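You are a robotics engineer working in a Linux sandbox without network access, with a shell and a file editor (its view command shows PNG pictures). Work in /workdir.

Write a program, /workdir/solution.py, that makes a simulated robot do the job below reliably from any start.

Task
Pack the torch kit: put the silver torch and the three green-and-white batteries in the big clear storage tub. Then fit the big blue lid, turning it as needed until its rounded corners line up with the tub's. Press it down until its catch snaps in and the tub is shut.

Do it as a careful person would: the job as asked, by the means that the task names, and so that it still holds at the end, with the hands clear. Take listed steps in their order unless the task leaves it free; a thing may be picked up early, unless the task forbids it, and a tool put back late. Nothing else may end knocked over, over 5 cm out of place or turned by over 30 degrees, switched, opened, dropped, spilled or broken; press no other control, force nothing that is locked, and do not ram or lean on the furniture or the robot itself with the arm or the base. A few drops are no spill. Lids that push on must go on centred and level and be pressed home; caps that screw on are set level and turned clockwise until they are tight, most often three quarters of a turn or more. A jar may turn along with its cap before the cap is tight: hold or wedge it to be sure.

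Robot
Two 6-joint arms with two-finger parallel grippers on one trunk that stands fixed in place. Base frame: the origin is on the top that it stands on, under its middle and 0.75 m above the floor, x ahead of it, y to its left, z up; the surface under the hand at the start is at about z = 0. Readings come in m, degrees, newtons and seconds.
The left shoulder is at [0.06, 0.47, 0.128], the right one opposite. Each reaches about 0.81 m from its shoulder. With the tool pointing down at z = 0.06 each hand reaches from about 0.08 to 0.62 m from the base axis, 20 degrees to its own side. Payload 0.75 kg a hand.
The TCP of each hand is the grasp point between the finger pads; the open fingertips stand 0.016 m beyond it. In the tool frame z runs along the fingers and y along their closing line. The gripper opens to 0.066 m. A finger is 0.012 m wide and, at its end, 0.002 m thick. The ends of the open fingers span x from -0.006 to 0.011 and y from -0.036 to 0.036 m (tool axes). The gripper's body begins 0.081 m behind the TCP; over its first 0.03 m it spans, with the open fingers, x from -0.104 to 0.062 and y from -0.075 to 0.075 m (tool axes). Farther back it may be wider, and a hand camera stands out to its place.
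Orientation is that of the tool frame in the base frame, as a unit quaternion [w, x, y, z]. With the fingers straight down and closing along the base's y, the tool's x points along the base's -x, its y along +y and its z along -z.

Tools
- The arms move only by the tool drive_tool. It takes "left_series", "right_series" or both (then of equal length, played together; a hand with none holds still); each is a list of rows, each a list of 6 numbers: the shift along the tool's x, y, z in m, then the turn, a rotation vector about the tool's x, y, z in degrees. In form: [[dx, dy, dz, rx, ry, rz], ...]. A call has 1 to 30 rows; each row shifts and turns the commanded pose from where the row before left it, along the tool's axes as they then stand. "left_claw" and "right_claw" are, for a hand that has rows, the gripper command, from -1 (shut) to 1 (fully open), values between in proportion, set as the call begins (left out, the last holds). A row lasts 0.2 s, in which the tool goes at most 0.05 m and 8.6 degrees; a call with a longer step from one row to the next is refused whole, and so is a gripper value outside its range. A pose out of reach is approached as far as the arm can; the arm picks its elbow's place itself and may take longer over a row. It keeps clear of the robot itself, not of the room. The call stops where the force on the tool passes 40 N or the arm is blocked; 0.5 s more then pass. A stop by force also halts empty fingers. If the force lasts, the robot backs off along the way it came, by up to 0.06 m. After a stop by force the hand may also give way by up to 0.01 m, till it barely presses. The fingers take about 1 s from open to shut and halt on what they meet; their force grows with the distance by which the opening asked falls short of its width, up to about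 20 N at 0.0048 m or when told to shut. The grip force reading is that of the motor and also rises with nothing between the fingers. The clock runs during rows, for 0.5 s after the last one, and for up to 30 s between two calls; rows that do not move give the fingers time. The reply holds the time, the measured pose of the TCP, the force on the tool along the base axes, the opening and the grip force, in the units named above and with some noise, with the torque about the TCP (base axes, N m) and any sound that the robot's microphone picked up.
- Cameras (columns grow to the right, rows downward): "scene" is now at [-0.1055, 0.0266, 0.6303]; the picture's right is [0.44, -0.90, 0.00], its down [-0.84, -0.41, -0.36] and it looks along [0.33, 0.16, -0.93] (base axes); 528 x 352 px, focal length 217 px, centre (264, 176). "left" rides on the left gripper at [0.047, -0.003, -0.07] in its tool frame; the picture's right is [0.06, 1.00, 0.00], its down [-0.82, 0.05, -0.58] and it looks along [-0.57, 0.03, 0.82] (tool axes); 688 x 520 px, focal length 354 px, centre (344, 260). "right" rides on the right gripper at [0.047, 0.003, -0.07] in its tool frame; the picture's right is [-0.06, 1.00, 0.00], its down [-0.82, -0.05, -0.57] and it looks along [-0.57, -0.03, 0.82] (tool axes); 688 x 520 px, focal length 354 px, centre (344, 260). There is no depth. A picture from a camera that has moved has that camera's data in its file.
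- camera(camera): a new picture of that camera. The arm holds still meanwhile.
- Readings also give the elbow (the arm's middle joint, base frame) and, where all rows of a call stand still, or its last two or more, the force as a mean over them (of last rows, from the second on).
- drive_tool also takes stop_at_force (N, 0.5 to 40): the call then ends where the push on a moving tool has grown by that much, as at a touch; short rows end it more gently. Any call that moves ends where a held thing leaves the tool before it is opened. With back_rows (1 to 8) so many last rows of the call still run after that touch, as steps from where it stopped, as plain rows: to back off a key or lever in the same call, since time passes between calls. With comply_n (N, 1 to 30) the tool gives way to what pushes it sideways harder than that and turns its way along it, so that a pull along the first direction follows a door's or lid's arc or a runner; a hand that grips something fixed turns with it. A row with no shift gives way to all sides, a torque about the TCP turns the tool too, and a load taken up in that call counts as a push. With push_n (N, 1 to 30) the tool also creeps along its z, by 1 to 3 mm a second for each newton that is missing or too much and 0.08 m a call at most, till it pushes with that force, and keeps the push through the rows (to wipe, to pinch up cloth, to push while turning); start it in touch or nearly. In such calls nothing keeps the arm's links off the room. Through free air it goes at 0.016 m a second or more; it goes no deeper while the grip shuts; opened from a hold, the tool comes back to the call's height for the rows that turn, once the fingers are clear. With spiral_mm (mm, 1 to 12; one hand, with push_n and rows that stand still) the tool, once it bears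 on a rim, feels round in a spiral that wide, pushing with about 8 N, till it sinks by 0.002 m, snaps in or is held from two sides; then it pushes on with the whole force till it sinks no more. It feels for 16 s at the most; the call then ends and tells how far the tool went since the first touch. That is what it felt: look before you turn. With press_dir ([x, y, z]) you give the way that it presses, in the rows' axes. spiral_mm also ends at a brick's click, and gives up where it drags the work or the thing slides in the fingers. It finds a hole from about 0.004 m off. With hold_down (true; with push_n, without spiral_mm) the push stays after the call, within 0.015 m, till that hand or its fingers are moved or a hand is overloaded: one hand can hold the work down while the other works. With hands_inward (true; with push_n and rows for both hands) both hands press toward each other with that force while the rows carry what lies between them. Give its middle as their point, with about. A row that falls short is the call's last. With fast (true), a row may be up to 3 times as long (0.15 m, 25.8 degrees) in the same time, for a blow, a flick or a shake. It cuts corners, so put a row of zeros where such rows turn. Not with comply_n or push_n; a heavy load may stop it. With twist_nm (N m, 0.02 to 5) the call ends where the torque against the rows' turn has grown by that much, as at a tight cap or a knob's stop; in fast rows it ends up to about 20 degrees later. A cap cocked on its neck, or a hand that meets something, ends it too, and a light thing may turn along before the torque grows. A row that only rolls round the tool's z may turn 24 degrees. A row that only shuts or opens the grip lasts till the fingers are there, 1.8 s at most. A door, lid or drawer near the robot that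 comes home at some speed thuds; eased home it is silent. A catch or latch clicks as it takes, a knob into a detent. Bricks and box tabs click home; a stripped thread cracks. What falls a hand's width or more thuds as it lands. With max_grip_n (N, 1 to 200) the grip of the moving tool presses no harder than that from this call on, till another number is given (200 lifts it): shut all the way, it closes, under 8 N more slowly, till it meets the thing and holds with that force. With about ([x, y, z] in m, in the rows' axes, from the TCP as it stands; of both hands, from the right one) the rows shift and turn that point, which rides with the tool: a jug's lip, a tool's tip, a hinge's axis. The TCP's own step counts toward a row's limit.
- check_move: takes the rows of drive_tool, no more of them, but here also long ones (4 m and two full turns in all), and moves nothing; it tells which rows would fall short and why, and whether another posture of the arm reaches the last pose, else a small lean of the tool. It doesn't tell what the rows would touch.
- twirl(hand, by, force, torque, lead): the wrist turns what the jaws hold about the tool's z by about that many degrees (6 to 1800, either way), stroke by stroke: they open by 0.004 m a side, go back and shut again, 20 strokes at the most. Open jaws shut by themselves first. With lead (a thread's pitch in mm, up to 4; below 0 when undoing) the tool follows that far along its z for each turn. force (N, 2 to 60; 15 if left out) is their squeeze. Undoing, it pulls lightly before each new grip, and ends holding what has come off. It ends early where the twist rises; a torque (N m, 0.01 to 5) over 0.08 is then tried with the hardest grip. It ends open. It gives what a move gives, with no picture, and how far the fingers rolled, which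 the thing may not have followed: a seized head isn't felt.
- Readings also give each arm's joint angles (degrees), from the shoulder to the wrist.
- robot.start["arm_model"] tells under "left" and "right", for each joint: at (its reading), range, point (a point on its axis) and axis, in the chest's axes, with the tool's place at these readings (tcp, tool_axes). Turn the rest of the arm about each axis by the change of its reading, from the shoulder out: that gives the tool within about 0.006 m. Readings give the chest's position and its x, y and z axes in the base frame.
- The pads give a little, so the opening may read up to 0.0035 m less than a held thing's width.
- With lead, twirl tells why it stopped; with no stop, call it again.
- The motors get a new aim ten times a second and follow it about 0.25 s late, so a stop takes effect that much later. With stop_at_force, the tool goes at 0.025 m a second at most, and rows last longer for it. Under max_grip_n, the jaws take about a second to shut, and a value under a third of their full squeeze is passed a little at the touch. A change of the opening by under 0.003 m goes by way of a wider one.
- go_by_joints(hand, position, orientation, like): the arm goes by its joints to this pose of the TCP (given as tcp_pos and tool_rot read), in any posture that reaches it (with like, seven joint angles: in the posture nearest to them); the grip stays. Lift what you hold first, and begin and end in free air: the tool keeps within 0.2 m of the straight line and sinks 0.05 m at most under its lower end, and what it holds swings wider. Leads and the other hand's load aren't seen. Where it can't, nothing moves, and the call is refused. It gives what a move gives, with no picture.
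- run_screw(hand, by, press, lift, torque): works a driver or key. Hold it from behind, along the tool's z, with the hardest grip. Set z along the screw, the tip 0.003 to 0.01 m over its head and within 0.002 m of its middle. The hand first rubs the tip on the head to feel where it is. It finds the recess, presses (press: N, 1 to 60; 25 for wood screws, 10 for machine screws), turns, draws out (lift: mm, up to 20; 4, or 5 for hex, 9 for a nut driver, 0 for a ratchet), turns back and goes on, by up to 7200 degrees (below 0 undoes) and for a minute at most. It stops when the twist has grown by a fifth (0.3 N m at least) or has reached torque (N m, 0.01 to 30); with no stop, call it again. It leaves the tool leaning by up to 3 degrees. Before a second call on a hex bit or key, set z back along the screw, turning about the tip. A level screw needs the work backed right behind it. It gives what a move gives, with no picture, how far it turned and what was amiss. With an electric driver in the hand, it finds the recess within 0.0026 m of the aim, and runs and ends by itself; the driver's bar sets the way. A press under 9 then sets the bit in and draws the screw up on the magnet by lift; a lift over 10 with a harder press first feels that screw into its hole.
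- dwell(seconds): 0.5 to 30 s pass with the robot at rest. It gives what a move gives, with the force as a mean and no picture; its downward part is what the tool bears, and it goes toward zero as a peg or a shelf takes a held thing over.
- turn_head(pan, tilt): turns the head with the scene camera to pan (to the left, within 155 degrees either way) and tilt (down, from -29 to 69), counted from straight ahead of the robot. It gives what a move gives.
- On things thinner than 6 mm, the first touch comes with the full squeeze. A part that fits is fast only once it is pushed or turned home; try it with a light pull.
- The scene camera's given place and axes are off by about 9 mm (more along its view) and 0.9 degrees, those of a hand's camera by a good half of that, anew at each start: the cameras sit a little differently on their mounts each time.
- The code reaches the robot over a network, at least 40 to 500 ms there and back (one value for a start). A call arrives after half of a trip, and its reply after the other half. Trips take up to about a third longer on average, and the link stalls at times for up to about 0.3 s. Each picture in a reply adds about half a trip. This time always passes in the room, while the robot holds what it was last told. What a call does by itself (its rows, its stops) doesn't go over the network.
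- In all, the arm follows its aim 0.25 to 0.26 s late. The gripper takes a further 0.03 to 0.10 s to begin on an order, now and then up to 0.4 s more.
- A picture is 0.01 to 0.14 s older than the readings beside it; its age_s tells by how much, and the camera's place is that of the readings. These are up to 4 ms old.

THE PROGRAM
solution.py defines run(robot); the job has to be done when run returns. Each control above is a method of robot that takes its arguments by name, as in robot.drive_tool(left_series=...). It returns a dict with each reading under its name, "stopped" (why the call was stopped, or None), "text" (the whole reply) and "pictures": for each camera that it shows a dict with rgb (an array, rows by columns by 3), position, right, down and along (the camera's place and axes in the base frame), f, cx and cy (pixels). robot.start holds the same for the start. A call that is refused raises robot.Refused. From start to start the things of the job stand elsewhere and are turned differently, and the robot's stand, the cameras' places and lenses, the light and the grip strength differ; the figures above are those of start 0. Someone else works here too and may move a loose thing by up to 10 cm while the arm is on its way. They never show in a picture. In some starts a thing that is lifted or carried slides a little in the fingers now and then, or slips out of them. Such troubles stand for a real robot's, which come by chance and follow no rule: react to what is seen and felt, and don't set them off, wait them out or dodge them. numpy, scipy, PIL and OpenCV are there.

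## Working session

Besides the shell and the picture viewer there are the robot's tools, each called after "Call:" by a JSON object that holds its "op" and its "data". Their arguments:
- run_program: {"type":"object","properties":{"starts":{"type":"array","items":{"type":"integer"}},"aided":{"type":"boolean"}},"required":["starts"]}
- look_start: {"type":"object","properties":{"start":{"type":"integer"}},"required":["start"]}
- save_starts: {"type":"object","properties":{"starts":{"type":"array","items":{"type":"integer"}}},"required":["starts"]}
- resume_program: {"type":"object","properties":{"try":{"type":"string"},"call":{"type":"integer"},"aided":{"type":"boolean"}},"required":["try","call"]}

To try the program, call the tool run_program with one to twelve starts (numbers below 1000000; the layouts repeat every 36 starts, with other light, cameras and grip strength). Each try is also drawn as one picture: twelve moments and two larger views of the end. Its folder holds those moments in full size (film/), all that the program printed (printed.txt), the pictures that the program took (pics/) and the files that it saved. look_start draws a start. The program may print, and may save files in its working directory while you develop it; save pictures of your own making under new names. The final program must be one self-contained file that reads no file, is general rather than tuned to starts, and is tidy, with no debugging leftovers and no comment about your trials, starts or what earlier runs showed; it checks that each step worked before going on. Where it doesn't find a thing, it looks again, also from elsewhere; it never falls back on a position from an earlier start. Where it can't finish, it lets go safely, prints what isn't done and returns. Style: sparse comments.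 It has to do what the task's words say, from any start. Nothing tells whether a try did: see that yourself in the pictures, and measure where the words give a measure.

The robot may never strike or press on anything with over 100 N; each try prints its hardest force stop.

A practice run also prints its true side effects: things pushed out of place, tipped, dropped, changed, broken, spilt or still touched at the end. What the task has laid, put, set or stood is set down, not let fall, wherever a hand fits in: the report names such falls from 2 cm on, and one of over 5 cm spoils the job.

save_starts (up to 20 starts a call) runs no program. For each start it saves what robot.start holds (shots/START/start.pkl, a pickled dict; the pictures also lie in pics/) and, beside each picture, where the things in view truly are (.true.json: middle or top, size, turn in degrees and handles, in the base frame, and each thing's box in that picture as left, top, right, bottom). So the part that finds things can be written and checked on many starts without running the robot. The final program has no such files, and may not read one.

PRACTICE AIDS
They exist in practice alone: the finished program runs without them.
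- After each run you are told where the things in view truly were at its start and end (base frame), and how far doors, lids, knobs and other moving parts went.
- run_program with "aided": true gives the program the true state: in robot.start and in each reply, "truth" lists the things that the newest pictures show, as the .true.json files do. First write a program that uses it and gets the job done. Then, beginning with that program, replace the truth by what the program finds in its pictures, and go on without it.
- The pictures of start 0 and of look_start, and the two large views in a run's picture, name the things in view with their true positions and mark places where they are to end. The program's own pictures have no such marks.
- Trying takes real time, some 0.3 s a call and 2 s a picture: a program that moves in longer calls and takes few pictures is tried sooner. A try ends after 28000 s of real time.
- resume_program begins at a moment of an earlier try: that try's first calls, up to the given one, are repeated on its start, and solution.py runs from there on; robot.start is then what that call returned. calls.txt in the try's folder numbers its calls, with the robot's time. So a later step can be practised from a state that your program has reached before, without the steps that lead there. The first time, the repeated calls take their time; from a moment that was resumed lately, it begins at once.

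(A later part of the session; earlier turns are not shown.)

```bash
cd /workdir && cat src/e_plan.py; cat mk.sh; ls src dev; cat /tmp/ed.py
```

```text
# ---------------------------------------------------------------- grips and places

LID_CARRY = 0.165


@dataclass
class Style:
    """A kind of grip. Its offsets are along the thing, and its twists turn the jaws from straight across it."""
    width: float
    opening: float
    offsets: tuple
    rolls: tuple
    twists: tuple = (0,)
    cost: float = 0.0


STYLES = {TORCH: [Style(0.0294, 0.054, (-0.015, -0.028), range(-35, 36, 7))],
          BATTERY: [Style(0.014, 0.032, (0, -0.009, 0.009, -0.018, 0.018), range(-24, 25, 6)),
                    Style(0.05, OPEN, (0,), (0,), (90,), 0.6),
                    Style(0.014, 0.032, (-0.013, 0.013, -0.018, 0.018), range(-24, 25, 8), (-25, 25), 1.5),
                    Style(0.014, 0.036, (-0.013, 0.013, -0.018, 0.018), range(-24, 25, 8), (-40, 40), 2.0)]}
BY_ONE_END = [Style(0.014, 0.032, (-0.015, 0.015), (0,))]


@dataclass
class Grip:
    station: Station
    thing: Thing
    load: Thing
    width: float
    opening: float

    def __post_init__(self):
        self.seen = replace(self.thing)

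    def following(self, thing):
        """The same grip on the thing where it is now seen, and how far that moves the hand."""
        twist = wrap(yaw_of(thing.r) - yaw_of(self.seen.r), min(thing.kind.period, np.pi))
        p, r = thing.p + turn("z", twist) @ (self.station.p - self.seen.p), turn("z", twist) @ self.station.r
        moved = norm(p - self.station.p) + 0.02 * abs(twist)
        return replace(self, station=replace(self.station, p=p, r=r), thing=thing), moved


def reach_down(r, opening):
    """How far the lowest corner of the fingertips lies below the TCP."""
    return np.abs(r[..., 2, :]) @ [0.006, opening / 2 + 0.002, TIP]


def grazing(r):
    """How flatly the hand's camera looks along the table, from 0 to 1."""
    return ramp(r[..., 2, 0], -0.3, -0.7)


def grips(arm, thing, styles, stroke=0.0):
    """Ways to take a lying torch or battery with the fingertips down on the table. Skewed jaws swing it round."""
    found = []
    for style in styles:
        if any(grip.station.cost < style.cost - 0.5 for grip in found):
            break
        flip, roll, pitch = grid([0, np.pi], rad(style.rolls), rad(np.arange(-56, 57, 7)))
        for twist, offset in product(rad(style.twists), style.offsets):
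            swung = turn("z", wrap(twist, np.pi / 2)) @ thing.r
            held = replace(thing, p=thing.p + 0.75 * offset * (thing.r - swung)[:, 0], r=swung)
            r = attitude(yaw_of(thing.r) + twist + flip, roll, pitch)
            depth = (thing.kind.height - reach_down(r, style.width + 0.007)) / -r[:, 2, 2]
            p = held.p + offset * swung[:, 0] + depth[:, None] * r[..., 2]
            cost = (style.cost + 3.5 * roll ** 2 + 0.7 * pitch ** 2 + 20 * (roll * pitch) ** 2 + grazing(r)
                    + 60 * (abs(offset) - abs(style.offsets[0])))
            for station in arm.stations(p, r, -0.075 * r[..., 2], cost, style.opening, None, [thing], 40, stroke):
                found.append(Grip(station, thing, relative(held, station.p, station.r), style.width, style.opening))
    return found


def places(grip, centre, span, lifts, toward=None, ignore=(), run=0.0):
    """Ways to lay a held torch or battery down within a span of a point, or as near to another arm as may be.

    With a run, the hand comes in from that far along its own x."""
    arm, load, count = grip.station.arm, grip.load, 12000
    tilt = rad(35) * (load.kind is BATTERY and grip.width < 0.03)
    x, y, yaw, tilt, spin = arm.rng.uniform(-1, 1, (5, count)) * [[span], [span], [np.pi], [tilt], [rad(60)]]
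    tilt[::2] = 0
    r = turn("z", yaw) @ turn("y", tilt) @ turn("x", spin) @ load.r.T
    sag = load.kind.height + load.kind.half_length * np.abs(np.sin(tilt))
    height = np.maximum(sag, reach_down(r, grip.width) + r[:, 2] @ load.p)
    p = centre + np.column_stack([x, y, height]) - r @ load.p
    cost = 2 * (1 + r[:, 2, 2]) + 3 * r[:, 2, 1] ** 2 + 120 * (height - load.kind.height)
    if toward:
        way = (p - toward.linkage.shoulder)[:, :2]
        cost += 3 + 15 * np.maximum(norm(way) - 0.48, 0) + np.sin(yaw - np.arctan2(way[:, 1], way[:, 0])) ** 2
    lift = arm.rng.choice(lifts, count)
    cost += 15 * (max(lifts) - lift)
    lead = lift[:, None] * (UP - arm.rng.uniform(0, 1, (count, 1)) * r[..., 2] * [1, 1, 0]) + run * heading(yaw_of(r))
    return arm.stations(p, r, lead, cost, min(grip.width + 0.012, OPEN), load, [grip.thing, *ignore], keep=60)


def shoves(grip, battery):
    """Ways to push a battery away from the base with the side of a held one: end on, or hooked behind one end."""
    arm, load = grip.station.arm, grip.load
    end, side, skew, veer, overlap, spin, length = grid(
        [-1, 1], [-1, 1], rad([-10, 5, 20, 35, 50, 65, 90]), rad([-10, 0, 14]), [0.016, 0.012, 0.008, 0.005],
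        rad([0, -12, 12, -24, 24]), [0.032, 0.045, 0.065, 0.09])
    sense, outward, end_on = end * side, yaw_of(battery.r) + np.pi * (end < 0), skew > rad(80)
    pointing, angle = outward + sense * (np.pi - skew), np.pi / 2 + skew - veer
    pushed_end, ahead = battery.p + BATTERY.half_length * heading(outward), heading(outward - sense * angle)
    reach = overlap + BATTERY.half_width * np.where(end_on, -1, np.sin(skew))
    run_up = (np.minimum(overlap + 0.002, 0.015) + BATTERY.half_width * np.cos(skew)
              + overlap * np.maximum(-np.sin(skew), 0))
    middle = (pushed_end + (reach - BATTERY.half_length)[:, None] * heading(pointing)
              - run_up[:, None] * heading(pointing + sense * np.pi / 2))
    free_end = yaw_of(grip.thing.r) + np.pi * (load.p @ load.r[:, 0] < 0)
    r = turn("z", pointing) @ turn("x", spin) @ turn("z", -free_end) @ grip.station.r
    p = middle - r @ load.p
    p[:, 2] = reach_down(r, grip.width + 0.007)

    # Pushed end on, a battery slides along its axis; pushed from the side, it swings round its far end.
    way = np.linspace(0, np.minimum(length - 0.008, np.where(end_on, overlap / (np.abs(veer) + 0.01), 0.057)), 6)
    far_end = 2 * battery.p - pushed_end + way[..., None] * np.where(end_on[:, None], -heading(outward), 0.15 * ahead)
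    points = far_end + np.array([0.005, 0.025, 0.045])[:, None, None, None] * heading(
        outward - sense * np.where(end_on, 0, way / 0.06))
    to_base = to_spheres(points, [arm.base])
    freedom = to_base[1] + to_base.max(0)
    beside, above = (arm.room.distances(points[:, -1] + z * UP, arm, [battery, grip.thing])[..., [0, 1, 3]].min((0, 2))
                     for z in (0, 0.12))
    cost = (6 * length + 0.02 / overlap - 1.25 + 6 * spin ** 2 + 5 * ramp(freedom[-1], 0.1, 0.04) ** 2
            + 3 * ramp(beside, 0.03, 0.005) ** 2 + 3 * ramp(above, 0.08, 0.02) ** 2
            + 2 * np.abs(angle - np.where(end_on, np.pi, rad(105))))
    apt = ((to_base.min((0, 1)) > min(to_base[:, 0].min() - 0.004, 0.003)) & (angle > rad(89))
           & (freedom[-1] > freedom[0] + 0.008) & (end_on | (overlap > 0.006)))
    lead, stroke = 0.05 * UP - 0.04 * heading(pointing), length[:, None] * ahead
    stub = replace(load, kind=replace(BATTERY, half_length=0.019))  # Its tip may come right up to the base.
    return arm.stations(p[apt], r[apt], lead[apt], cost[apt], grip.width, stub, [battery, grip.thing], 90, stroke[apt])


def hooks(arm, tub, distance):
    """Ways to draw the tub toward the robot by some distance, with shut fingers low against the inside of its wall."""
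    yaw, lean = grid(rad(np.arange(0, 360, 20)), rad([15, 22]))
    r = turn("y", lean) @ attitude(yaw)
    p = tub.p + [0.019 - 0.107 / girth(*tub.r[0, :2]), 0, 0.06] - TIP * r[..., 2]
    stations = arm.stations(p, r, 0.075 * UP, lean + 3 * arm.radius(p), 0.0)
    return [replace(station, stroke=np.array([-0.014 - distance, 0, 0])) for station in stations]


def leeway(arm, lid):
    """The sideways shift after which the lid can rise without brushing the arm's base, the wall or the tub."""
    shifts = np.column_stack(grid(*2 * [np.arange(-0.036, 0.037, 0.003)], 0))
    rim = ring(*LID_RINGS[1], 72) @ lid.r.T + lid.p + shifts[:, None]
    gaps = np.min([arm.room.distances(rim + z * UP, arm, [lid]).min((1, 2)) for z in (0.02, 0.05, 0.09)], 0)
    return shifts[np.argmax(np.minimum(gaps, 0.016) - 0.08 * norm(shifts))] * (lid.p[2] < 0.02)


def pinches(arm, lid):
    """Ways to take the lid by the middle of a side, leaning as its rim does so that it hangs level."""
    side, flip, pitch = grid(np.arange(4) * np.pi / 2, [-1, 1], rad(np.arange(-35, 36, 7)))
    r = lid.r @ attitude(side - flip * np.pi / 2, flip * rad(12), pitch)
    p = lid.p + LID_RIM * heading(side) @ lid.r.T - 0.014 * r[..., 2]
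    p[:, 2] = (lid.p + (LID_RIM * heading(side) + 0.004 * UP) @ lid.r.T)[:, 2] + reach_down(r, -0.004)
    cost = 3 * np.abs(rad(28) - np.abs(pitch)) + 20 * np.maximum(arm.radius(p) - 0.5, 0)
    stations = arm.stations(p, r, 0.05 * UP, cost, 0.035, ignore=[lid], stroke=leeway(arm, lid))
    return [Grip(station, lid, relative(lid, station.p, station.r), 0.017, 0.035) for station in stations]


def over(tub, lid, height):
    """The lid squarely above the tub, turned the least that lines its corners up."""
    return Thing(LID, tub.p + height * tub.r[:, 2], squared(tub.r, lid.r))


def misfit(tub, lid, height):
    """How far the lid's rim is from its place above the tub: sideways, and up or down."""
    off = relative(lid, over(tub, lid, height).p, over(tub, lid, height).r)
    twist = rotvec(off.r)
    return norm(off.p[:2]) + 0.03 * abs(twist[2]), abs(off.p[2]) + 0.12 * norm(twist[:2])


def seats(grip, tub):
    """Ways to hold the lid on the tub, one for each quarter turn."""
    arm, lid = grip.station.arm, grip.thing
    quarters = turn("z", yaw_of(tub.r) + np.arange(4) * np.pi / 2)
    r = quarters @ grip.load.r.T
    p = tub.p + LID_SEAT * UP - r @ grip.load.p
    cost = 0.4 * np.abs(wrap(yaw_of(quarters) - yaw_of(lid.r))) + 4 * np.maximum(arm.radius(p) - 0.4, 0)
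    return arm.stations(p, r, (LID_CARRY - LID_SEAT) * UP, cost, grip.opening, ignore=[lid, tub])


def presses(arm, lid, tub, spot):
    """Ways to press straight down on a spot of the lid with shut fingers."""
    yaw, pitch = grid(rad(np.arange(0, 360, 20)), rad([0, -10, 10, -20, 20]))
    r = attitude(yaw, 0 * yaw, pitch)
    p = spot + TIP * (UP * -r[:, 2, 2:] - r[..., 2] * [1, 1, 0])
    cost = 8 * pitch ** 2 + 3 * arm.radius(spot)
    return arm.stations(p, r, 0.04 * UP, cost, 0.0, ignore=[lid, tub])
#!/bin/bash
cd /workdir; cat src/*.py > solution.py
if [ "$1" != final ]; then cat dev/dbg.py >> solution.py; if [ -n "$1" ]; then cat $1 >> solution.py; fi; fi
python -c "import solution" && wc -l solution.py
dev:
ba.pkl
ba.py
ba2.py
ck.py
col.py
crop.py
db.py
dbg.py
e1.py
e10.py
e11.py
e2.py
e3.py
e4.py
e5.py
e6.py
e7.py
e8.py
e9.py
fit0.py
fric.py
gap.py
hand.py
hang.py
hang2.py
hang3.py
held.py
keep
kin0.py
lay.py
lg.sh
lw.py
m.png
m2.png
mont.py
near.py
off.py
off2.py
ov.py
ov.txt
ov0.png
ov1.png
ov2.png
ov2.py
ov3.png
pl.py
rect.py
rep.py
sag1.py
sag2.py
sag3.py
sc4.py
sc5.py
sc6.py
selfc.py
selfc2.py
selfc3.py
sh.py
sheet.py
slack.py
t1.py
t2.py
t_cal.py
t_cal2.py
t_scene.py
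t_self.py
t_wall.py
tilt.py
trk.py
tub.py
why.py
why2.py
x1.py
x2.py
x3.py
x4.py
x5.py
x6.py
x7.py
xlib.py

src:
a_geom.py
b_vision.py
c_room.py
d_arm.py
e_plan.py
f_job.py
def sub(f,a,b,n=1):
    s=open(f).read(); assert s.count(a)>=1,(f,a); open(f,'w').write(s.replace(a,b) if n==0 else s.replace(a,b,n))
def between(f,a,b,new):
    s=open(f).read(); i=s.index(a); j=s.index(b,i) if b else len(s); open(f,'w').write(s[:i]+new+s[j:])
A,B,c,d,e,f=['src/'+n for n in ('a_geom.py','b_vision.py','c_room.py','d_arm.py','e_plan.py','f_job.py')]; dbg='dev/dbg.py'
```

```bash
cd /workdir && ./mk.sh && cat dev/dbg.py && cat dev/lg.sh && python dev/sheet.py 047
```

```text
2168 solution.py


# ---- diagnostics (development only)
import pickle as _pk, time as _tm, functools as _ft
np.set_printoptions(precision=1, suppress=True, linewidth=220)
_G={'truth':{},'t0':_tm.time(),'pics':[],'moved':{}}
def _tr(name): return [t for t in _G.get('last',[]) if t['name']==name and (name!='battery' or t['centre'][1]>-0.5)]
_NM={'torch':'torch','battery':'battery','tub':'clear storage tub','lid':'blue tub lid'}
def _err(th):
    c=_tr(_NM[th.kind.name])
    if not c: return 'no truth'
    t=min(c,key=lambda t:norm(np.array(t['centre'][:2])-th.p[:2]))
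    dz=t['centre'][2]-{'tub':.054,'lid':.007,'torch':.004,'battery':0}[th.kind.name]
    return '%s at %s err %s yaw %.1f sc %.2f'%(th.kind.name,(th.p*1e3).round(),(th.p-[*t['centre'][:2],dz])*1e3,np.degrees(wrap(yaw_of(th.r)-rad(t['yaw']),min(th.kind.period,np.pi))),th.score)
_print=print
def _say(*a):
    with open('log.txt','a') as _f: _print('[%4d #%d]'%(_G['link'].readings['time_s'],_G.get('n',0)),*a,file=_f)
def print(*a): _say(*a); _print(*a)
@contextmanager
def attempt(otherwise):
    try: yield
    except Trouble as t: print(f"{otherwise}: {t}")
    except (ValueError,IndexError):
        import traceback; print('BUG',traceback.format_exc())
_call=Link.call
def _c(self,control,**kw):
    _G['link']=self; _G['n']=_G.get('n',0)+1
    r=_call(self,control,**kw)
    if r.get('truth'): _G['last']=r['truth']
    if 'heard' in r['text']: _say([l for l in r['text'].split('\n') if 'heard' in l])
    if r.get('stopped') and ('as much' not in r['stopped'] or _G.get('verbose')): _say('STOP',r['stopped'][:200])
    if control=='camera': _G['pics'].append(dict(n=_G['n'],cam=kw['camera'],data=r['pictures'][kw['camera']],truth=r.get('truth'),errors={e.name:e.error.copy() for e in [_G['job'].head]+[a.eye for a in _G['job'].arms]}))
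    return r
Link.call=_c
def _wrap(cls,name,after=None,before=None):
    f=getattr(cls,name)
    def g(self,*a,**k):
        if before: before(self,*a,**k)
        r=f(self,*a,**k)
        if after: after(self,r,*a,**k)
        return r
    setattr(cls,name,g)
def _desc(st): r=st.r; return '%s c%.1f lean %d roll %d'%(st.arm.name+' elbow %d'%np.degrees(st.entry[2]),st.cost,np.degrees(np.arccos(-r[2,2])),np.degrees(np.arcsin(abs(r[2,1]))))
_wrap(Survey,'__init__',lambda s,r,*a:_G.update(job=s))
_wrap(Survey,'get_bearings',lambda s,r:(_say('bearings',_err(s.room.tub),'wall %.3f'%s.room.wall,[(len(c),(c[:,:2].mean(0)*1e3).round()) for c in s.room.clutter],'resid',np.array([norm(t.seen.p-t.landmark.p)*1e3 for t in s.sightings]),[(np.degrees(a.eye.error[:6]),a.eye.error[6:9]*1e3) for a in s.arms]),_ckpt('bearings')))
_wrap(Survey,'find',lambda s,r,k:_say('find',_err(r)))
_wrap(Survey,'find_kit',lambda s,r,**k:_say('kit',[_err(t) for t in s.loose()]))
_wrap(Survey,'examine',lambda s,r,t,p,*a:_say(' see',p.eye.name[0],_err(t),'el %d'%np.degrees(np.arcsin((p.position-t.p)[2]/norm(p.position-t.p)))),lambda s,t,p,*a:_G.update(z0=p.position[2]))
_wrap(Survey,'check_tub',lambda s,r,*a,**k:r and _say(' tub moved %.1f'%(r*1e3),[p.eye.name[0] for p in a[0]],a[1:],_err(s.room.tub)))
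_wrap(Survey,'take_stock',lambda s,r,*a:_say(' stock hidden',len(r),[_err(t) for t in s.packed()]))
_wrap(Job,'plan_shove',lambda s,r,*a:_say(' shove',r and (_desc(r[0].station),_desc(r[1]),(r[1].p*1e3).round(),(r[1].stroke*1e3).round())))
_wrap(Survey,'locate_lid',lambda s,r:_say('locate',_err(s.room.lid),'tilt %.0f'%np.degrees(np.arccos(s.room.lid.r[2,2])),_tr(_NM['lid'])))
_wrap(Job,'reference',lambda s,r,o:_say(' reference',(r.p-s.room.tub.p)*1e3,np.degrees(rotvec(r.r@s.room.tub.r.T)),r.score))
_wrap(Job,'plan_move',lambda s,r,t,*a:r and _say(' grip',_desc(r[0].station),'w',r[0].width,r[0].opening,'place',_desc(r[1]),r[1].p*1e3))
_wrap(Job,'take',lambda s,r,g:_say(' took w %.4f'%g.station.arm.width,'from-plan',(s.taken.station.p-g.station.p)*1e3,_err(g.station.arm.held)))
_wrap(Job,'land',lambda s,r,arm,p,R,*a:_say(' laid pos-plan',(arm.pose[0]-p)*1e3,'lean %d'%np.degrees(np.arccos(-arm.pose[1][2,2])),'F',arm.link.readings[arm.name+'_ft_force']))
_wrap(Job,'plan_drag',lambda s,r,*a:_say(' drag?',r and (_desc(r.station),r.opening)))
_wrap(Job,'drag',lambda s,r,b,g:_say(' dragged'))
_wrap(Job,'sight_held',lambda s,r,arm,P:len(P)>1 and _say(' held',_err(arm.held),'tilt %.0f'%np.degrees(np.arccos(arm.held.r[2,2])),'true',[t['tilt'] for t in _tr(_NM['lid'])],'w %.4f'%arm.width))
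_sw=swung
def swung(pic,load,p,r):
    s=_sw(pic,load,p,r); _say(' swung',s,'z %.0f'%(p[2]*1e3),[((np.array(t['centre'])-p)@r*1e3,t['tilt']) for t in _tr('torch')]); return s
_wrap(Job,'make_room',lambda s,r,l:_say(' room: wall-tub %.0f'%((s.room.wall-s.room.tub.p[0])*1e3),_err(s.room.tub)))
_wrap(Job,'recover',None,lambda s:_say('recover'))
_wrap(Job,'pack',None,lambda s:_ckpt('pack'))
_wrap(Job,'shut',None,lambda s:_ckpt('shut'))
_wrap(Job,'plan_lid',lambda s,r,c:_say(' pinch',_desc(r[0].station),(r[0].station.p-r[0].thing.p)*1e3,'aside',r[0].station.stroke*1e3,'seat',_desc(r[1]),(r[1].p-s.room.tub.p)*1e3))
_mf=misfit
def misfit(tub,lid,h):
    a,b=_tr(_NM['lid']),_tr(_NM['tub']); g=over(tub,lid,0); tw=np.degrees(rotvec(lid.r@g.r.T)); r=_mf(tub,lid,h)
    out='seen %s tw %s sc %d/%d'%((lid.p-g.p)*1e3,tw,lid.score,tub.score)
    if a and b: out+=' TRUE %s yaw %.0f tilt %s'%((np.array(a[0]['centre'])-[*b[0]['centre'][:2],0.007])*1e3,wrap(a[0]['yaw']-b[0]['yaw'],90),a[0]['tilt'])
    _say(' misfit',h,np.array(r)*1e3,out); return r
_wrap(Arm,'press',lambda s,r,f:_say(' press',f,s.pose[0]*1e3,s.link.readings[s.name+'_ft_force']))
def _ckpt(tag):
    j=_G['job']; tubs=list(dict.fromkeys(e.landmark for e in j.sightings)); d=lambda t:t and (t.kind.name,t.p,t.r,t.score)
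    _G.setdefault('ckpt',[]).append(dict(tag=tag,n=_G['n'],errors={e.name:e.error.copy() for e in [j.head]+[a.eye for a in j.arms]},tub=d(j.room.tub),lid=d(j.room.lid),things=[d(t) for t in j.room.things],clutter=j.room.clutter,wall=j.room.wall,aims=[a.aim for a in j.arms],facing=j.facing,tubs=[d(t) for t in tubs],sightings=[(e.picture.n,d(e.seen),e.seen.information,tubs.index(e.landmark)) for e in j.sightings]))
    _G.setdefault('cal',{}).update({e.picture.n:dict(cam=e.picture.eye.name,data=e.picture.data) for e in j.sightings})
_wrap(Picture,'__init__',lambda s,r,e,d:s.__dict__.update(n=len(_G.setdefault('made',[])),data=d) or _G['made'].append(0))
_ag=agreement
def agreement(p,t):
    r=_ag(p,t); _say(' agreement %.2f'%r); return r
_G['plays']=[]
_play=Arm.play
def _p(self,aims,opening=None,**o):
    rec=dict(n=_G.get('n',0)+1,arm=self.name,aims=np.array(aims),before=self.read,aim=self.aim,o=o,opening=opening,err=self.eye.error.copy()); _G['plays'].append(rec)
    try: return _play(self,aims,opening,**o)
    finally: rec.update(after=self.read,F=self.link.readings[self.name+'_ft_force'],w=self.width,t=self.link.readings['time_s'],stopped=self.link.readings['stopped'])
Arm.play=_p
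_drive=Arm.drive
def _d(self,path,**o):
    try: return _drive(self,path,**o)
    except Trouble as t:
        r=_G['plays'][-1]; _say('drive trouble',t,'aim',np.degrees(r['aims'][-1]),'read',np.degrees(r['after']),'rows',len(r['aims'])-1,'pos',self.pose[0]*1e3); raise
Arm.drive=_d
_rec=Job.recover
def _r(self):
    _G['setbacks']=_G.get('setbacks',0)+1
    if _G['setbacks']>_G.get('most',10): raise SystemExit('too many setbacks')
    return _rec(self)
Job.recover=_r
def _resume(robot,run,n):
    import types,glob
    C=_pk.load(open(glob.glob('/workdir/runs/%s/ckpt.pkl'%run)[0],'rb')); now=robot.start
    job=Job(types.SimpleNamespace(start=C['start'])); job.link.robot=robot; _G['start']=C['start']; _G['n']=n
    c=[c for c in C['ckpt'] if c['n']<=n][-1]
    if 'time_s' in now: job.link.readings=now
    else: job.link.call('dwell',seconds=0.5)
    _G['link']=job.link
    mk=lambda d:d and Thing({k.name:k for k in (TUB,LID,TORCH,BATTERY)}[d[0]],*d[1:])
    for e in [job.head]+[a.eye for a in job.arms]: e.error=c['errors'][e.name]
    for a,aim in zip(job.arms,c['aims']): a.margin=0.02; a.aim=aim if c['n']==n else a.read
    r=job.room; r.tub,r.lid,r.things,r.clutter,r.wall=mk(c['tub']),mk(c['lid']),[mk(t) for t in c['things']],c['clutter'],c['wall']
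    tubs=[mk(t) for t in c.get('tubs',[])]; eyes={e.name:e for e in [job.head]+[a.eye for a in job.arms]}
    for i,seen,info,k in c.get('sightings',[]):
        pic=Picture(eyes[C['cal'][i]['cam']],C['cal'][i]['data']); t=mk(seen); t.information=info; job.sightings.append(Sighting(pic,t,tubs[k]))
    return job
_run=run
def run(robot):
    _G['start']=robot.start
    try: RESUME(robot) if 'RESUME' in globals() else _run(robot)
    except SystemExit as e: print(e)
    finally:
        import resource; _say('end','rss %d MB cpu %d s'%(resource.getrusage(0).ru_maxrss/1024,resource.getrusage(0).ru_utime))
        _pk.dump(dict(pics=_G['pics'],plays=_G['plays'],start=_G['start']),open('dbg.pkl','wb'))
        _pk.dump(dict(ckpt=_G.get('ckpt'),start=_G['start'],cal=_G.get('cal')),open('ckpt.pkl','wb'))
#!/bin/bash
# dev/lg.sh RUN [from-call] [to-call]
sed -e 's/; the commanded pose is now the measured one//; s/(the readings are from after the stop)//; s/battery/bat/g; s/ elbow / e/g; s/ lean / l/g; s/ roll / r/g; s/left/L/g; s/right/R/g; s/\.\([] ]\)/\1/g; s/  */ /g; s/\[ /[/g' runs/$1/log.txt | awk -F'#' -v a=${2:-0} -v b=${3:-9999} '{n=$2+0} n>=a&&n<=b' | grep -v 'STOP\|recover$\|find \|\] kit' | cut -c1-${W:-150}Traceback (most recent call last):
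  File "/workdir/dev/sheet.py", line 22, in <module>
    S.paste(crop(best,P*[1,1,.3],.15,W),(x,y)); S.paste(crop(fs[-1],P,.19,W),(x+W,y))
                                                        ~~~~^^^^^^^^^^^^^^^^
  File "/workdir/dev/sheet.py", line 10, in crop
    return Image.open(f[:-4]+'png').convert('RGB').crop((int(u-h),int(w-h),int(u+h),int(w+h))).resize((W,W),Image.LANCZOS)
           ~~~~~~~~~~~~~~~~~~~~~~~~~~~~~~~~~~~~~~~~~~~~^^^^^^^^^^^^^^^^^^^^^^^^^^^^^^^^^^^^^^^
    raise ValueError(msg)
ValueError: Coordinate 'right' is less than 'left'
```

View /tmp/sheet.png

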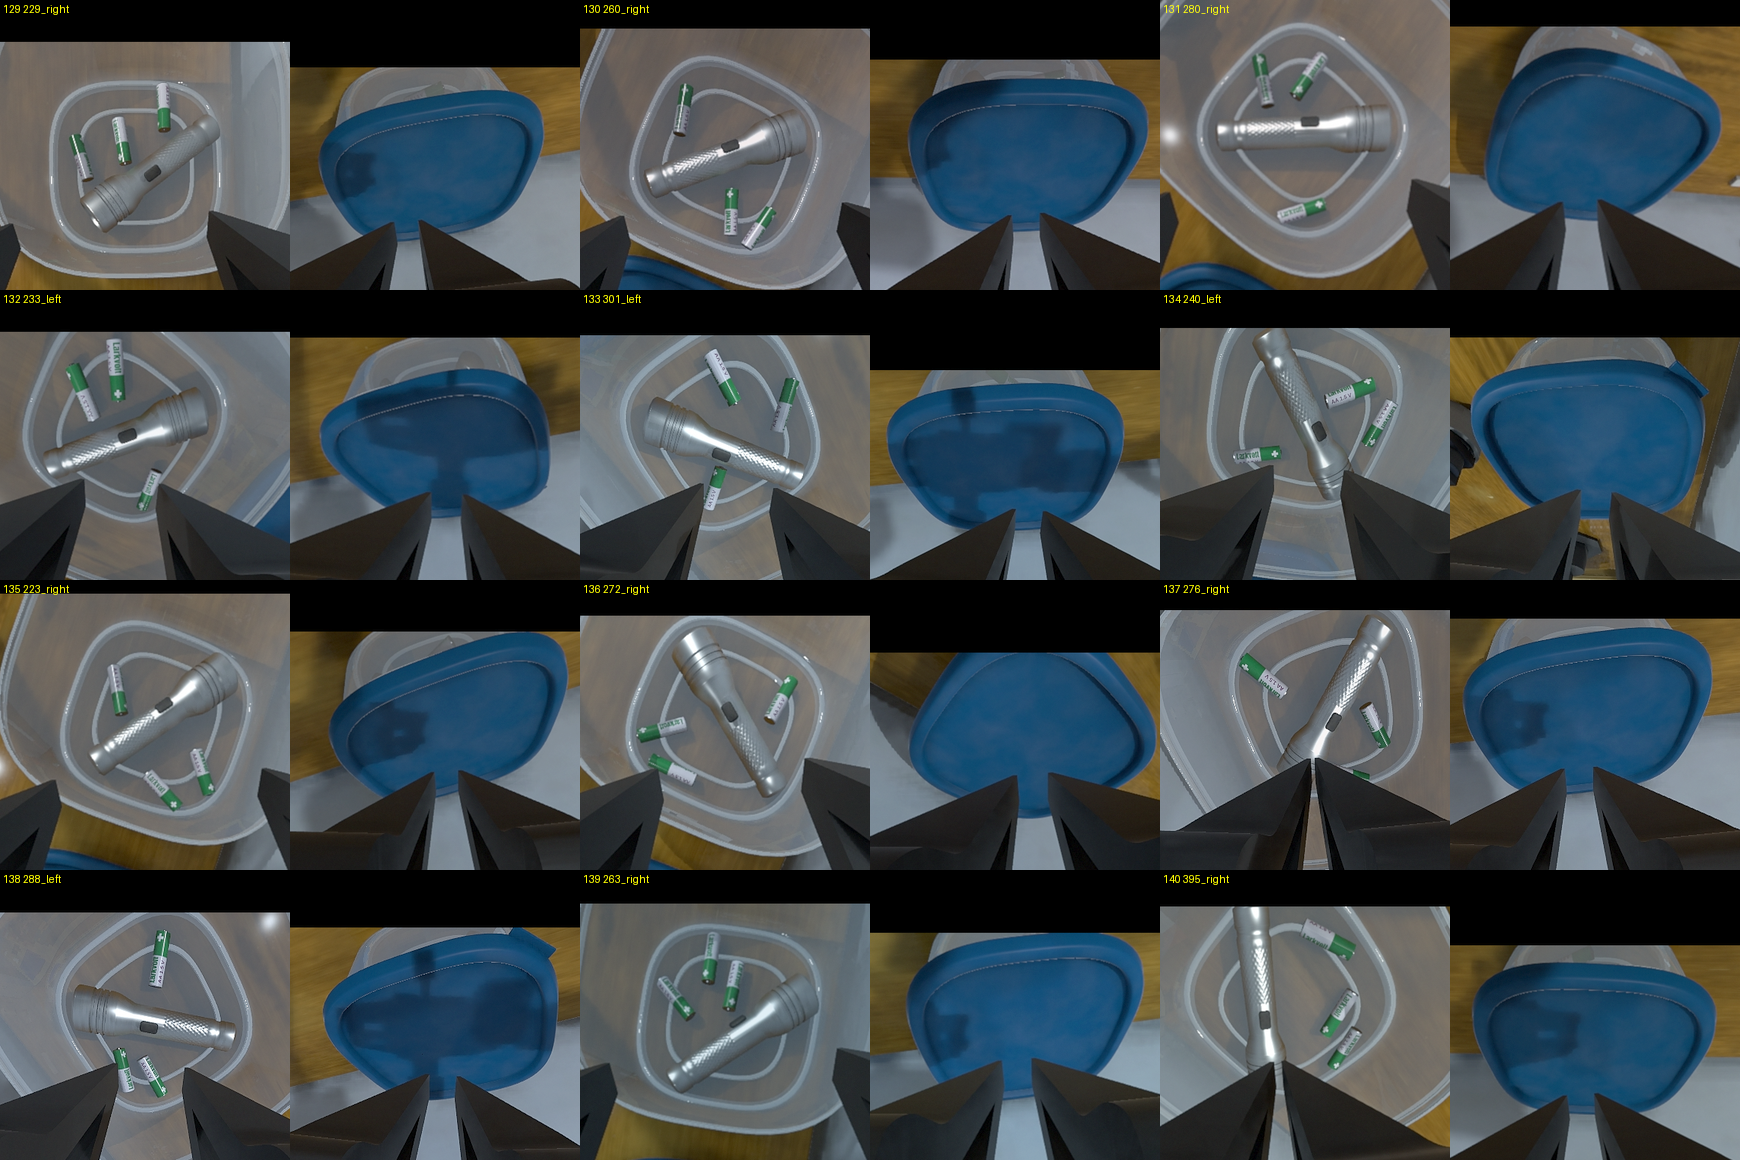

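Call:
{"op": "run_program", "data": {"starts": [147,130,139,142,152], "aided": true}}

```text
start 147: the program ran to its end; ended at 669 s after 352 calls; force stops 0; side effects: none; picture: runs/048_start147/film.png
truly, at the start (base frame, m): torch middle [0.239, 0.113, 0.022], turned 95.0 degrees; clear storage tub middle [0.29, -0.117, 0.054], turned -90.0 degrees; battery middle [0.168, 0.061, 0.007], turned -150.0 degrees; battery middle [0.295, 0.214, 0.007], turned -78.0 degrees; battery middle [0.252, 0.302, 0.007], turned 87.0 degrees; eraser middle [0.34, 0.263, 0.006], turned -90.0 degrees; blue tub lid middle [0.29, -0.407, 0.007], turned -90.0 degrees
truly, at the end (base frame, m): torch middle [0.272, -0.122, 0.026], turned 45.0 degrees; clear storage tub middle [0.289, -0.114, 0.054], turned -90.0 degrees; battery middle [0.322, -0.155, 0.011], turned 132.0 degrees; battery middle [0.25, -0.07, 0.011], turned 50.0 degrees; battery middle [0.303, -0.17, 0.011], turned 117.0 degrees; surface spray bottle trigger middle [0.294, 0.57, 0.18], turned to -0.0 degrees (shut 0.0, open 20.0); surface spray bottle middle [0.325, 0.57, 0.112], turned 0.0 degrees; battery middle [0.344, -0.588, 0.011], turned -90.0 degrees; pink battery box lid middle [0.37, -0.61, 0.028], turned to -0.0 degrees (shut 0.0, open 110.0); pink battery box middle [0.37, -0.61, 0.011], turned -90.0 degrees; battery middle [0.396, -0.598, 0.011], turned -89.0 degrees; battery middle [0.369, -0.635, 0.011], turned -93.0 degrees; eraser middle [0.34, 0.263, 0.006], turned -90.0 degrees; gift box middle [0.26, 0.77, 0.039], turned -84.0 degrees; blue tub lid middle [0.289, -0.114, 0.107], turned -90.0 degrees
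truly, parts that move: pink battery box lid turns from 0 (shut) to 110 (open) degrees: -0 at the start, -0 to -0 on the way, -0 at the end; surface spray bottle trigger turns from 0 (shut) to 20 (open) degrees: -0 at the start, -0 to -0 on the way, -0 at the end; catch slides from 0 (shut) to 2 (open) mm: -0 at the start, -0 to -0 on the way, -0 at the end
Setback: stopped in row 1 (right hand): the held thing left the tool; the commanded pose is now the measured one
The tub is shut.

start 130: the program ran to its end; ended at 631 s after 297 calls; force stops 0; side effects: none; picture: runs/048_start130/film.png
truly, at the start (base frame, m): torch middle [0.184, 0.116, 0.022], turned 159.0 degrees; clear storage tub middle [0.266, -0.079, 0.054], turned -89.0 degrees; battery middle [0.217, 0.237, 0.007], turned 39.0 degrees; battery middle [0.378, 0.272, 0.007], turned 173.0 degrees; battery middle [0.24, 0.385, 0.007], turned -7.0 degrees; eraser middle [0.34, 0.325, 0.006], turned -90.0 degrees; surface spray bottle trigger middle [0.294, 0.57, 0.18], turned to -0.0 degrees (shut 0.0, open 20.0); blue tub lid middle [0.29, -0.345, 0.007], turned -90.0 degrees; surface spray bottle middle [0.325, 0.57, 0.112], turned 0.0 degrees
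truly, at the end (base frame, m): torch middle [0.269, -0.091, 0.026], turned 41.0 degrees; clear storage tub middle [0.269, -0.08, 0.054], turned -88.0 degrees; battery middle [0.322, -0.126, 0.011], turned 144.0 degrees; battery middle [0.287, -0.146, 0.011], turned 133.0 degrees; surface spray bottle middle [0.325, 0.57, 0.112], turned 0.0 degrees; battery middle [0.344, -0.588, 0.011], turned -90.0 degrees; pink battery box lid middle [0.37, -0.61, 0.028], turned to -0.0 degrees (shut 0.0, open 110.0); eraser middle [0.34, 0.325, 0.006], turned -90.0 degrees; pink battery box middle [0.37, -0.61, 0.011], turned -90.0 degrees; battery middle [0.396, -0.598, 0.011], turned -89.0 degrees; battery middle [0.369, -0.635, 0.011], turned -93.0 degrees; blue tub lid middle [0.268, -0.081, 0.107], turned -87.0 degrees
truly, parts that move: surface spray bottle trigger turns from 0 (shut) to 20 (open) degrees: -0 at the start, -0 to -0 on the way, -0 at the end; pink battery box lid turns from 0 (shut) to 110 (open) degrees: -0 at the start, -0 to -0 on the way, -0 at the end
Setback: stopped in row 22 (right hand): the held thing left the tool; the commanded pose is now the measured one
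The tub is shut.

start 139: the program ran to its end; ended at 589 s after 305 calls; force stops 0; side effects: none; picture: runs/048_start139/film.png
truly, at the start (base frame, m): torch middle [0.28, 0.135, 0.022], turned -90.0 degrees; clear storage tub middle [0.29, -0.065, 0.054], turned -90.0 degrees; battery middle [0.373, 0.257, 0.007], turned 19.0 degrees; battery middle [0.347, 0.155, 0.007], turned -156.0 degrees; battery middle [0.375, 0.32, 0.007], turned 82.0 degrees; eraser middle [0.34, 0.315, 0.006], turned -90.0 degrees; surface spray bottle trigger middle [0.294, 0.52, 0.18], turned to -0.0 degrees (shut 0.0, open 20.0); surface spray bottle middle [0.325, 0.52, 0.112], turned 0.0 degrees; blue tub lid middle [0.29, -0.355, 0.007], turned -90.0 degrees
truly, at the end (base frame, m): torch middle [0.296, -0.054, 0.025], turned -52.0 degrees; clear storage tub middle [0.289, -0.06, 0.054], turned -91.0 degrees; battery middle [0.35, -0.045, 0.011], turned 50.0 degrees; surface spray bottle trigger middle [0.294, 0.52, 0.18], turned to -0.0 degrees (shut 0.0, open 20.0); surface spray bottle middle [0.325, 0.52, 0.112], turned 0.0 degrees; gift box lid middle [0.26, 0.72, 0.087], turned -84.0 degrees; eraser middle [0.34, 0.315, 0.006], turned -90.0 degrees; battery middle [0.344, -0.638, 0.011], turned -90.0 degrees; pink battery box lid middle [0.37, -0.66, 0.028], turned to -0.0 degrees (shut 0.0, open 110.0); gift box middle [0.26, 0.72, 0.039], turned -84.0 degrees; pink battery box middle [0.37, -0.66, 0.011], turned -90.0 degrees; battery middle [0.396, -0.648, 0.011], turned -89.0 degrees; battery middle [0.369, -0.685, 0.011], turned -93.0 degrees
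truly, parts that move: surface spray bottle trigger turns from 0 (shut) to 20 (open) degrees: -0 at the start, -0 to -0 on the way, -0 at the end; pink battery box lid turns from 0 (shut) to 110 (open) degrees: -0 at the start, -0 to -0 on the way, -0 at the end
The tub is shut.

start 142: the program ran to its end; ended at 934 s after 471 calls; force stops 1, the hardest at 40 N; side effects: none; picture: runs/048_start142/film.png
truly, at the start (base frame, m): torch middle [0.28, 0.037, 0.022], turned -90.0 degrees; clear storage tub middle [0.29, -0.163, 0.054], turned -90.0 degrees; battery middle [0.148, 0.127, 0.007], turned -88.0 degrees; battery middle [0.35, 0.121, 0.007], turned 97.0 degrees; battery middle [0.12, 0.245, 0.007], turned 46.0 degrees; eraser middle [0.34, 0.217, 0.006], turned -90.0 degrees; blue tub lid middle [0.29, -0.453, 0.007], turned -90.0 degrees
truly, at the end (base frame, m): torch middle [0.278, -0.158, 0.026], turned -133.0 degrees; clear storage tub middle [0.283, -0.16, 0.054], turned -84.0 degrees; battery middle [0.294, -0.236, 0.011], turned 163.0 degrees; battery middle [0.257, -0.109, 0.011], turned -56.0 degrees; surface spray bottle trigger middle [0.294, 0.52, 0.18], turned to -0.0 degrees (shut 0.0, open 20.0); surface spray bottle middle [0.325, 0.52, 0.112], turned 0.0 degrees; gift box lid middle [0.26, 0.72, 0.087], turned -84.0 degrees; battery middle [0.345, -0.638, 0.011], turned -90.0 degrees; blue tub lid middle [0.283, -0.16, 0.107], turned -84.0 degrees; gift box middle [0.26, 0.72, 0.039], turned -84.0 degrees; pink battery box lid middle [0.37, -0.659, 0.028], turned to -0.0 degrees (shut 0.0, open 110.0); pink battery box middle [0.37, -0.659, 0.011], turned -90.0 degrees; battery middle [0.396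, -0.648, 0.011], turned -89.0 degrees; battery middle [0.369, -0.685, 0.011], turned -93.0 degrees; eraser middle [0.34, 0.217, 0.006], turned -90.0 degrees
truly, parts that move: pink battery box lid turns from 0 (shut) to 110 (open) degrees: -0 at the start, -0 to -0 on the way, -0 at the end; surface spray bottle trigger turns from 0 (shut) to 20 (open) degrees: -0 at the start, -0 to -0 on the way, -0 at the end; catch slides from 0 (shut) to 2 (open) mm: -0 at the start, -0 to -0 on the way, -0 at the end
Setback: stopped in row 2 (right hand): the force on the tool passed its limit at 40 N (the readings are from after the stop); the commanded pose is now the measured one
Setback: stopped in row 8 (right hand): the held thing left the tool; the commanded pose is now the measured one
The tub is shut.

start 152: the program ran to its end; ended at 607 s after 264 calls; force stops 0; side effects: none; picture: runs/048_start152/film.png
truly, at the start (base frame, m): torch middle [0.101, 0.228, 0.022], turned -2.0 degrees; clear storage tub middle [0.209, 0.023, 0.054], turned -88.0 degrees; battery middle [0.041, 0.334, 0.007], turned -16.0 degrees; battery middle [0.318, 0.194, 0.007], turned -35.0 degrees; battery middle [0.237, 0.409, 0.007], turned 114.0 degrees; surface spray bottle trigger middle [0.244, 0.52, 0.18], turned to -0.0 degrees (shut 0.0, open 20.0); pink battery box lid middle [0.32, -0.659, 0.028], turned to -0.0 degrees (shut 0.0, open 110.0); eraser middle [0.29, 0.396, 0.006], turned -90.0 degrees; battery middle [0.295, -0.638, 0.011], turned -90.0 degrees; battery middle [0.319, -0.685, 0.011], turned -93.0 degrees; surface spray bottle middle [0.275, 0.52, 0.112], turned 0.0 degrees; pink battery box middle [0.32, -0.659, 0.011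], turned -90.0 degrees; battery middle [0.346, -0.648, 0.011], turned -89.0 degrees
truly, at the end (base frame, m): torch middle [0.219, 0.023, 0.026], turned -137.0 degrees; clear storage tub middle [0.209, 0.031, 0.054], turned -87.0 degrees; battery middle [0.15, 0.042, 0.011], turned -43.0 degrees; battery middle [0.228, 0.085, 0.011], turned 78.0 degrees; battery middle [0.185, 0.073, 0.011], turned 135.0 degrees; surface spray bottle trigger middle [0.244, 0.52, 0.18], turned to -0.0 degrees (shut 0.0, open 20.0); surface spray bottle middle [0.275, 0.52, 0.112], turned 0.0 degrees; eraser middle [0.29, 0.396, 0.006], turned -90.0 degrees; gift box lid middle [0.21, 0.72, 0.087], turned -84.0 degrees; battery middle [0.295, -0.638, 0.011], turned -90.0 degrees; pink battery box lid middle [0.32, -0.659, 0.028], turned to -0.0 degrees (shut 0.0, open 110.0); gift box middle [0.21, 0.72, 0.039], turned -84.0 degrees; pink battery box middle [0.32, -0.659, 0.011], turned -90.0 degrees; battery middle [0.346, -0.648, 0.011], turned -89.0 degrees; battery middle [0.319, -0.685, 0.011], turned -93.0 degrees
truly, parts that move: surface spray bottle trigger turns from 0 (shut) to 20 (open) degrees: -0 at the start, -0 to -0 on the way, -0 at the end; pink battery box lid turns from 0 (shut) to 110 (open) degrees: -0 at the start, -0 to -0 on the way, -0 at the end
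The tub is shut.
```

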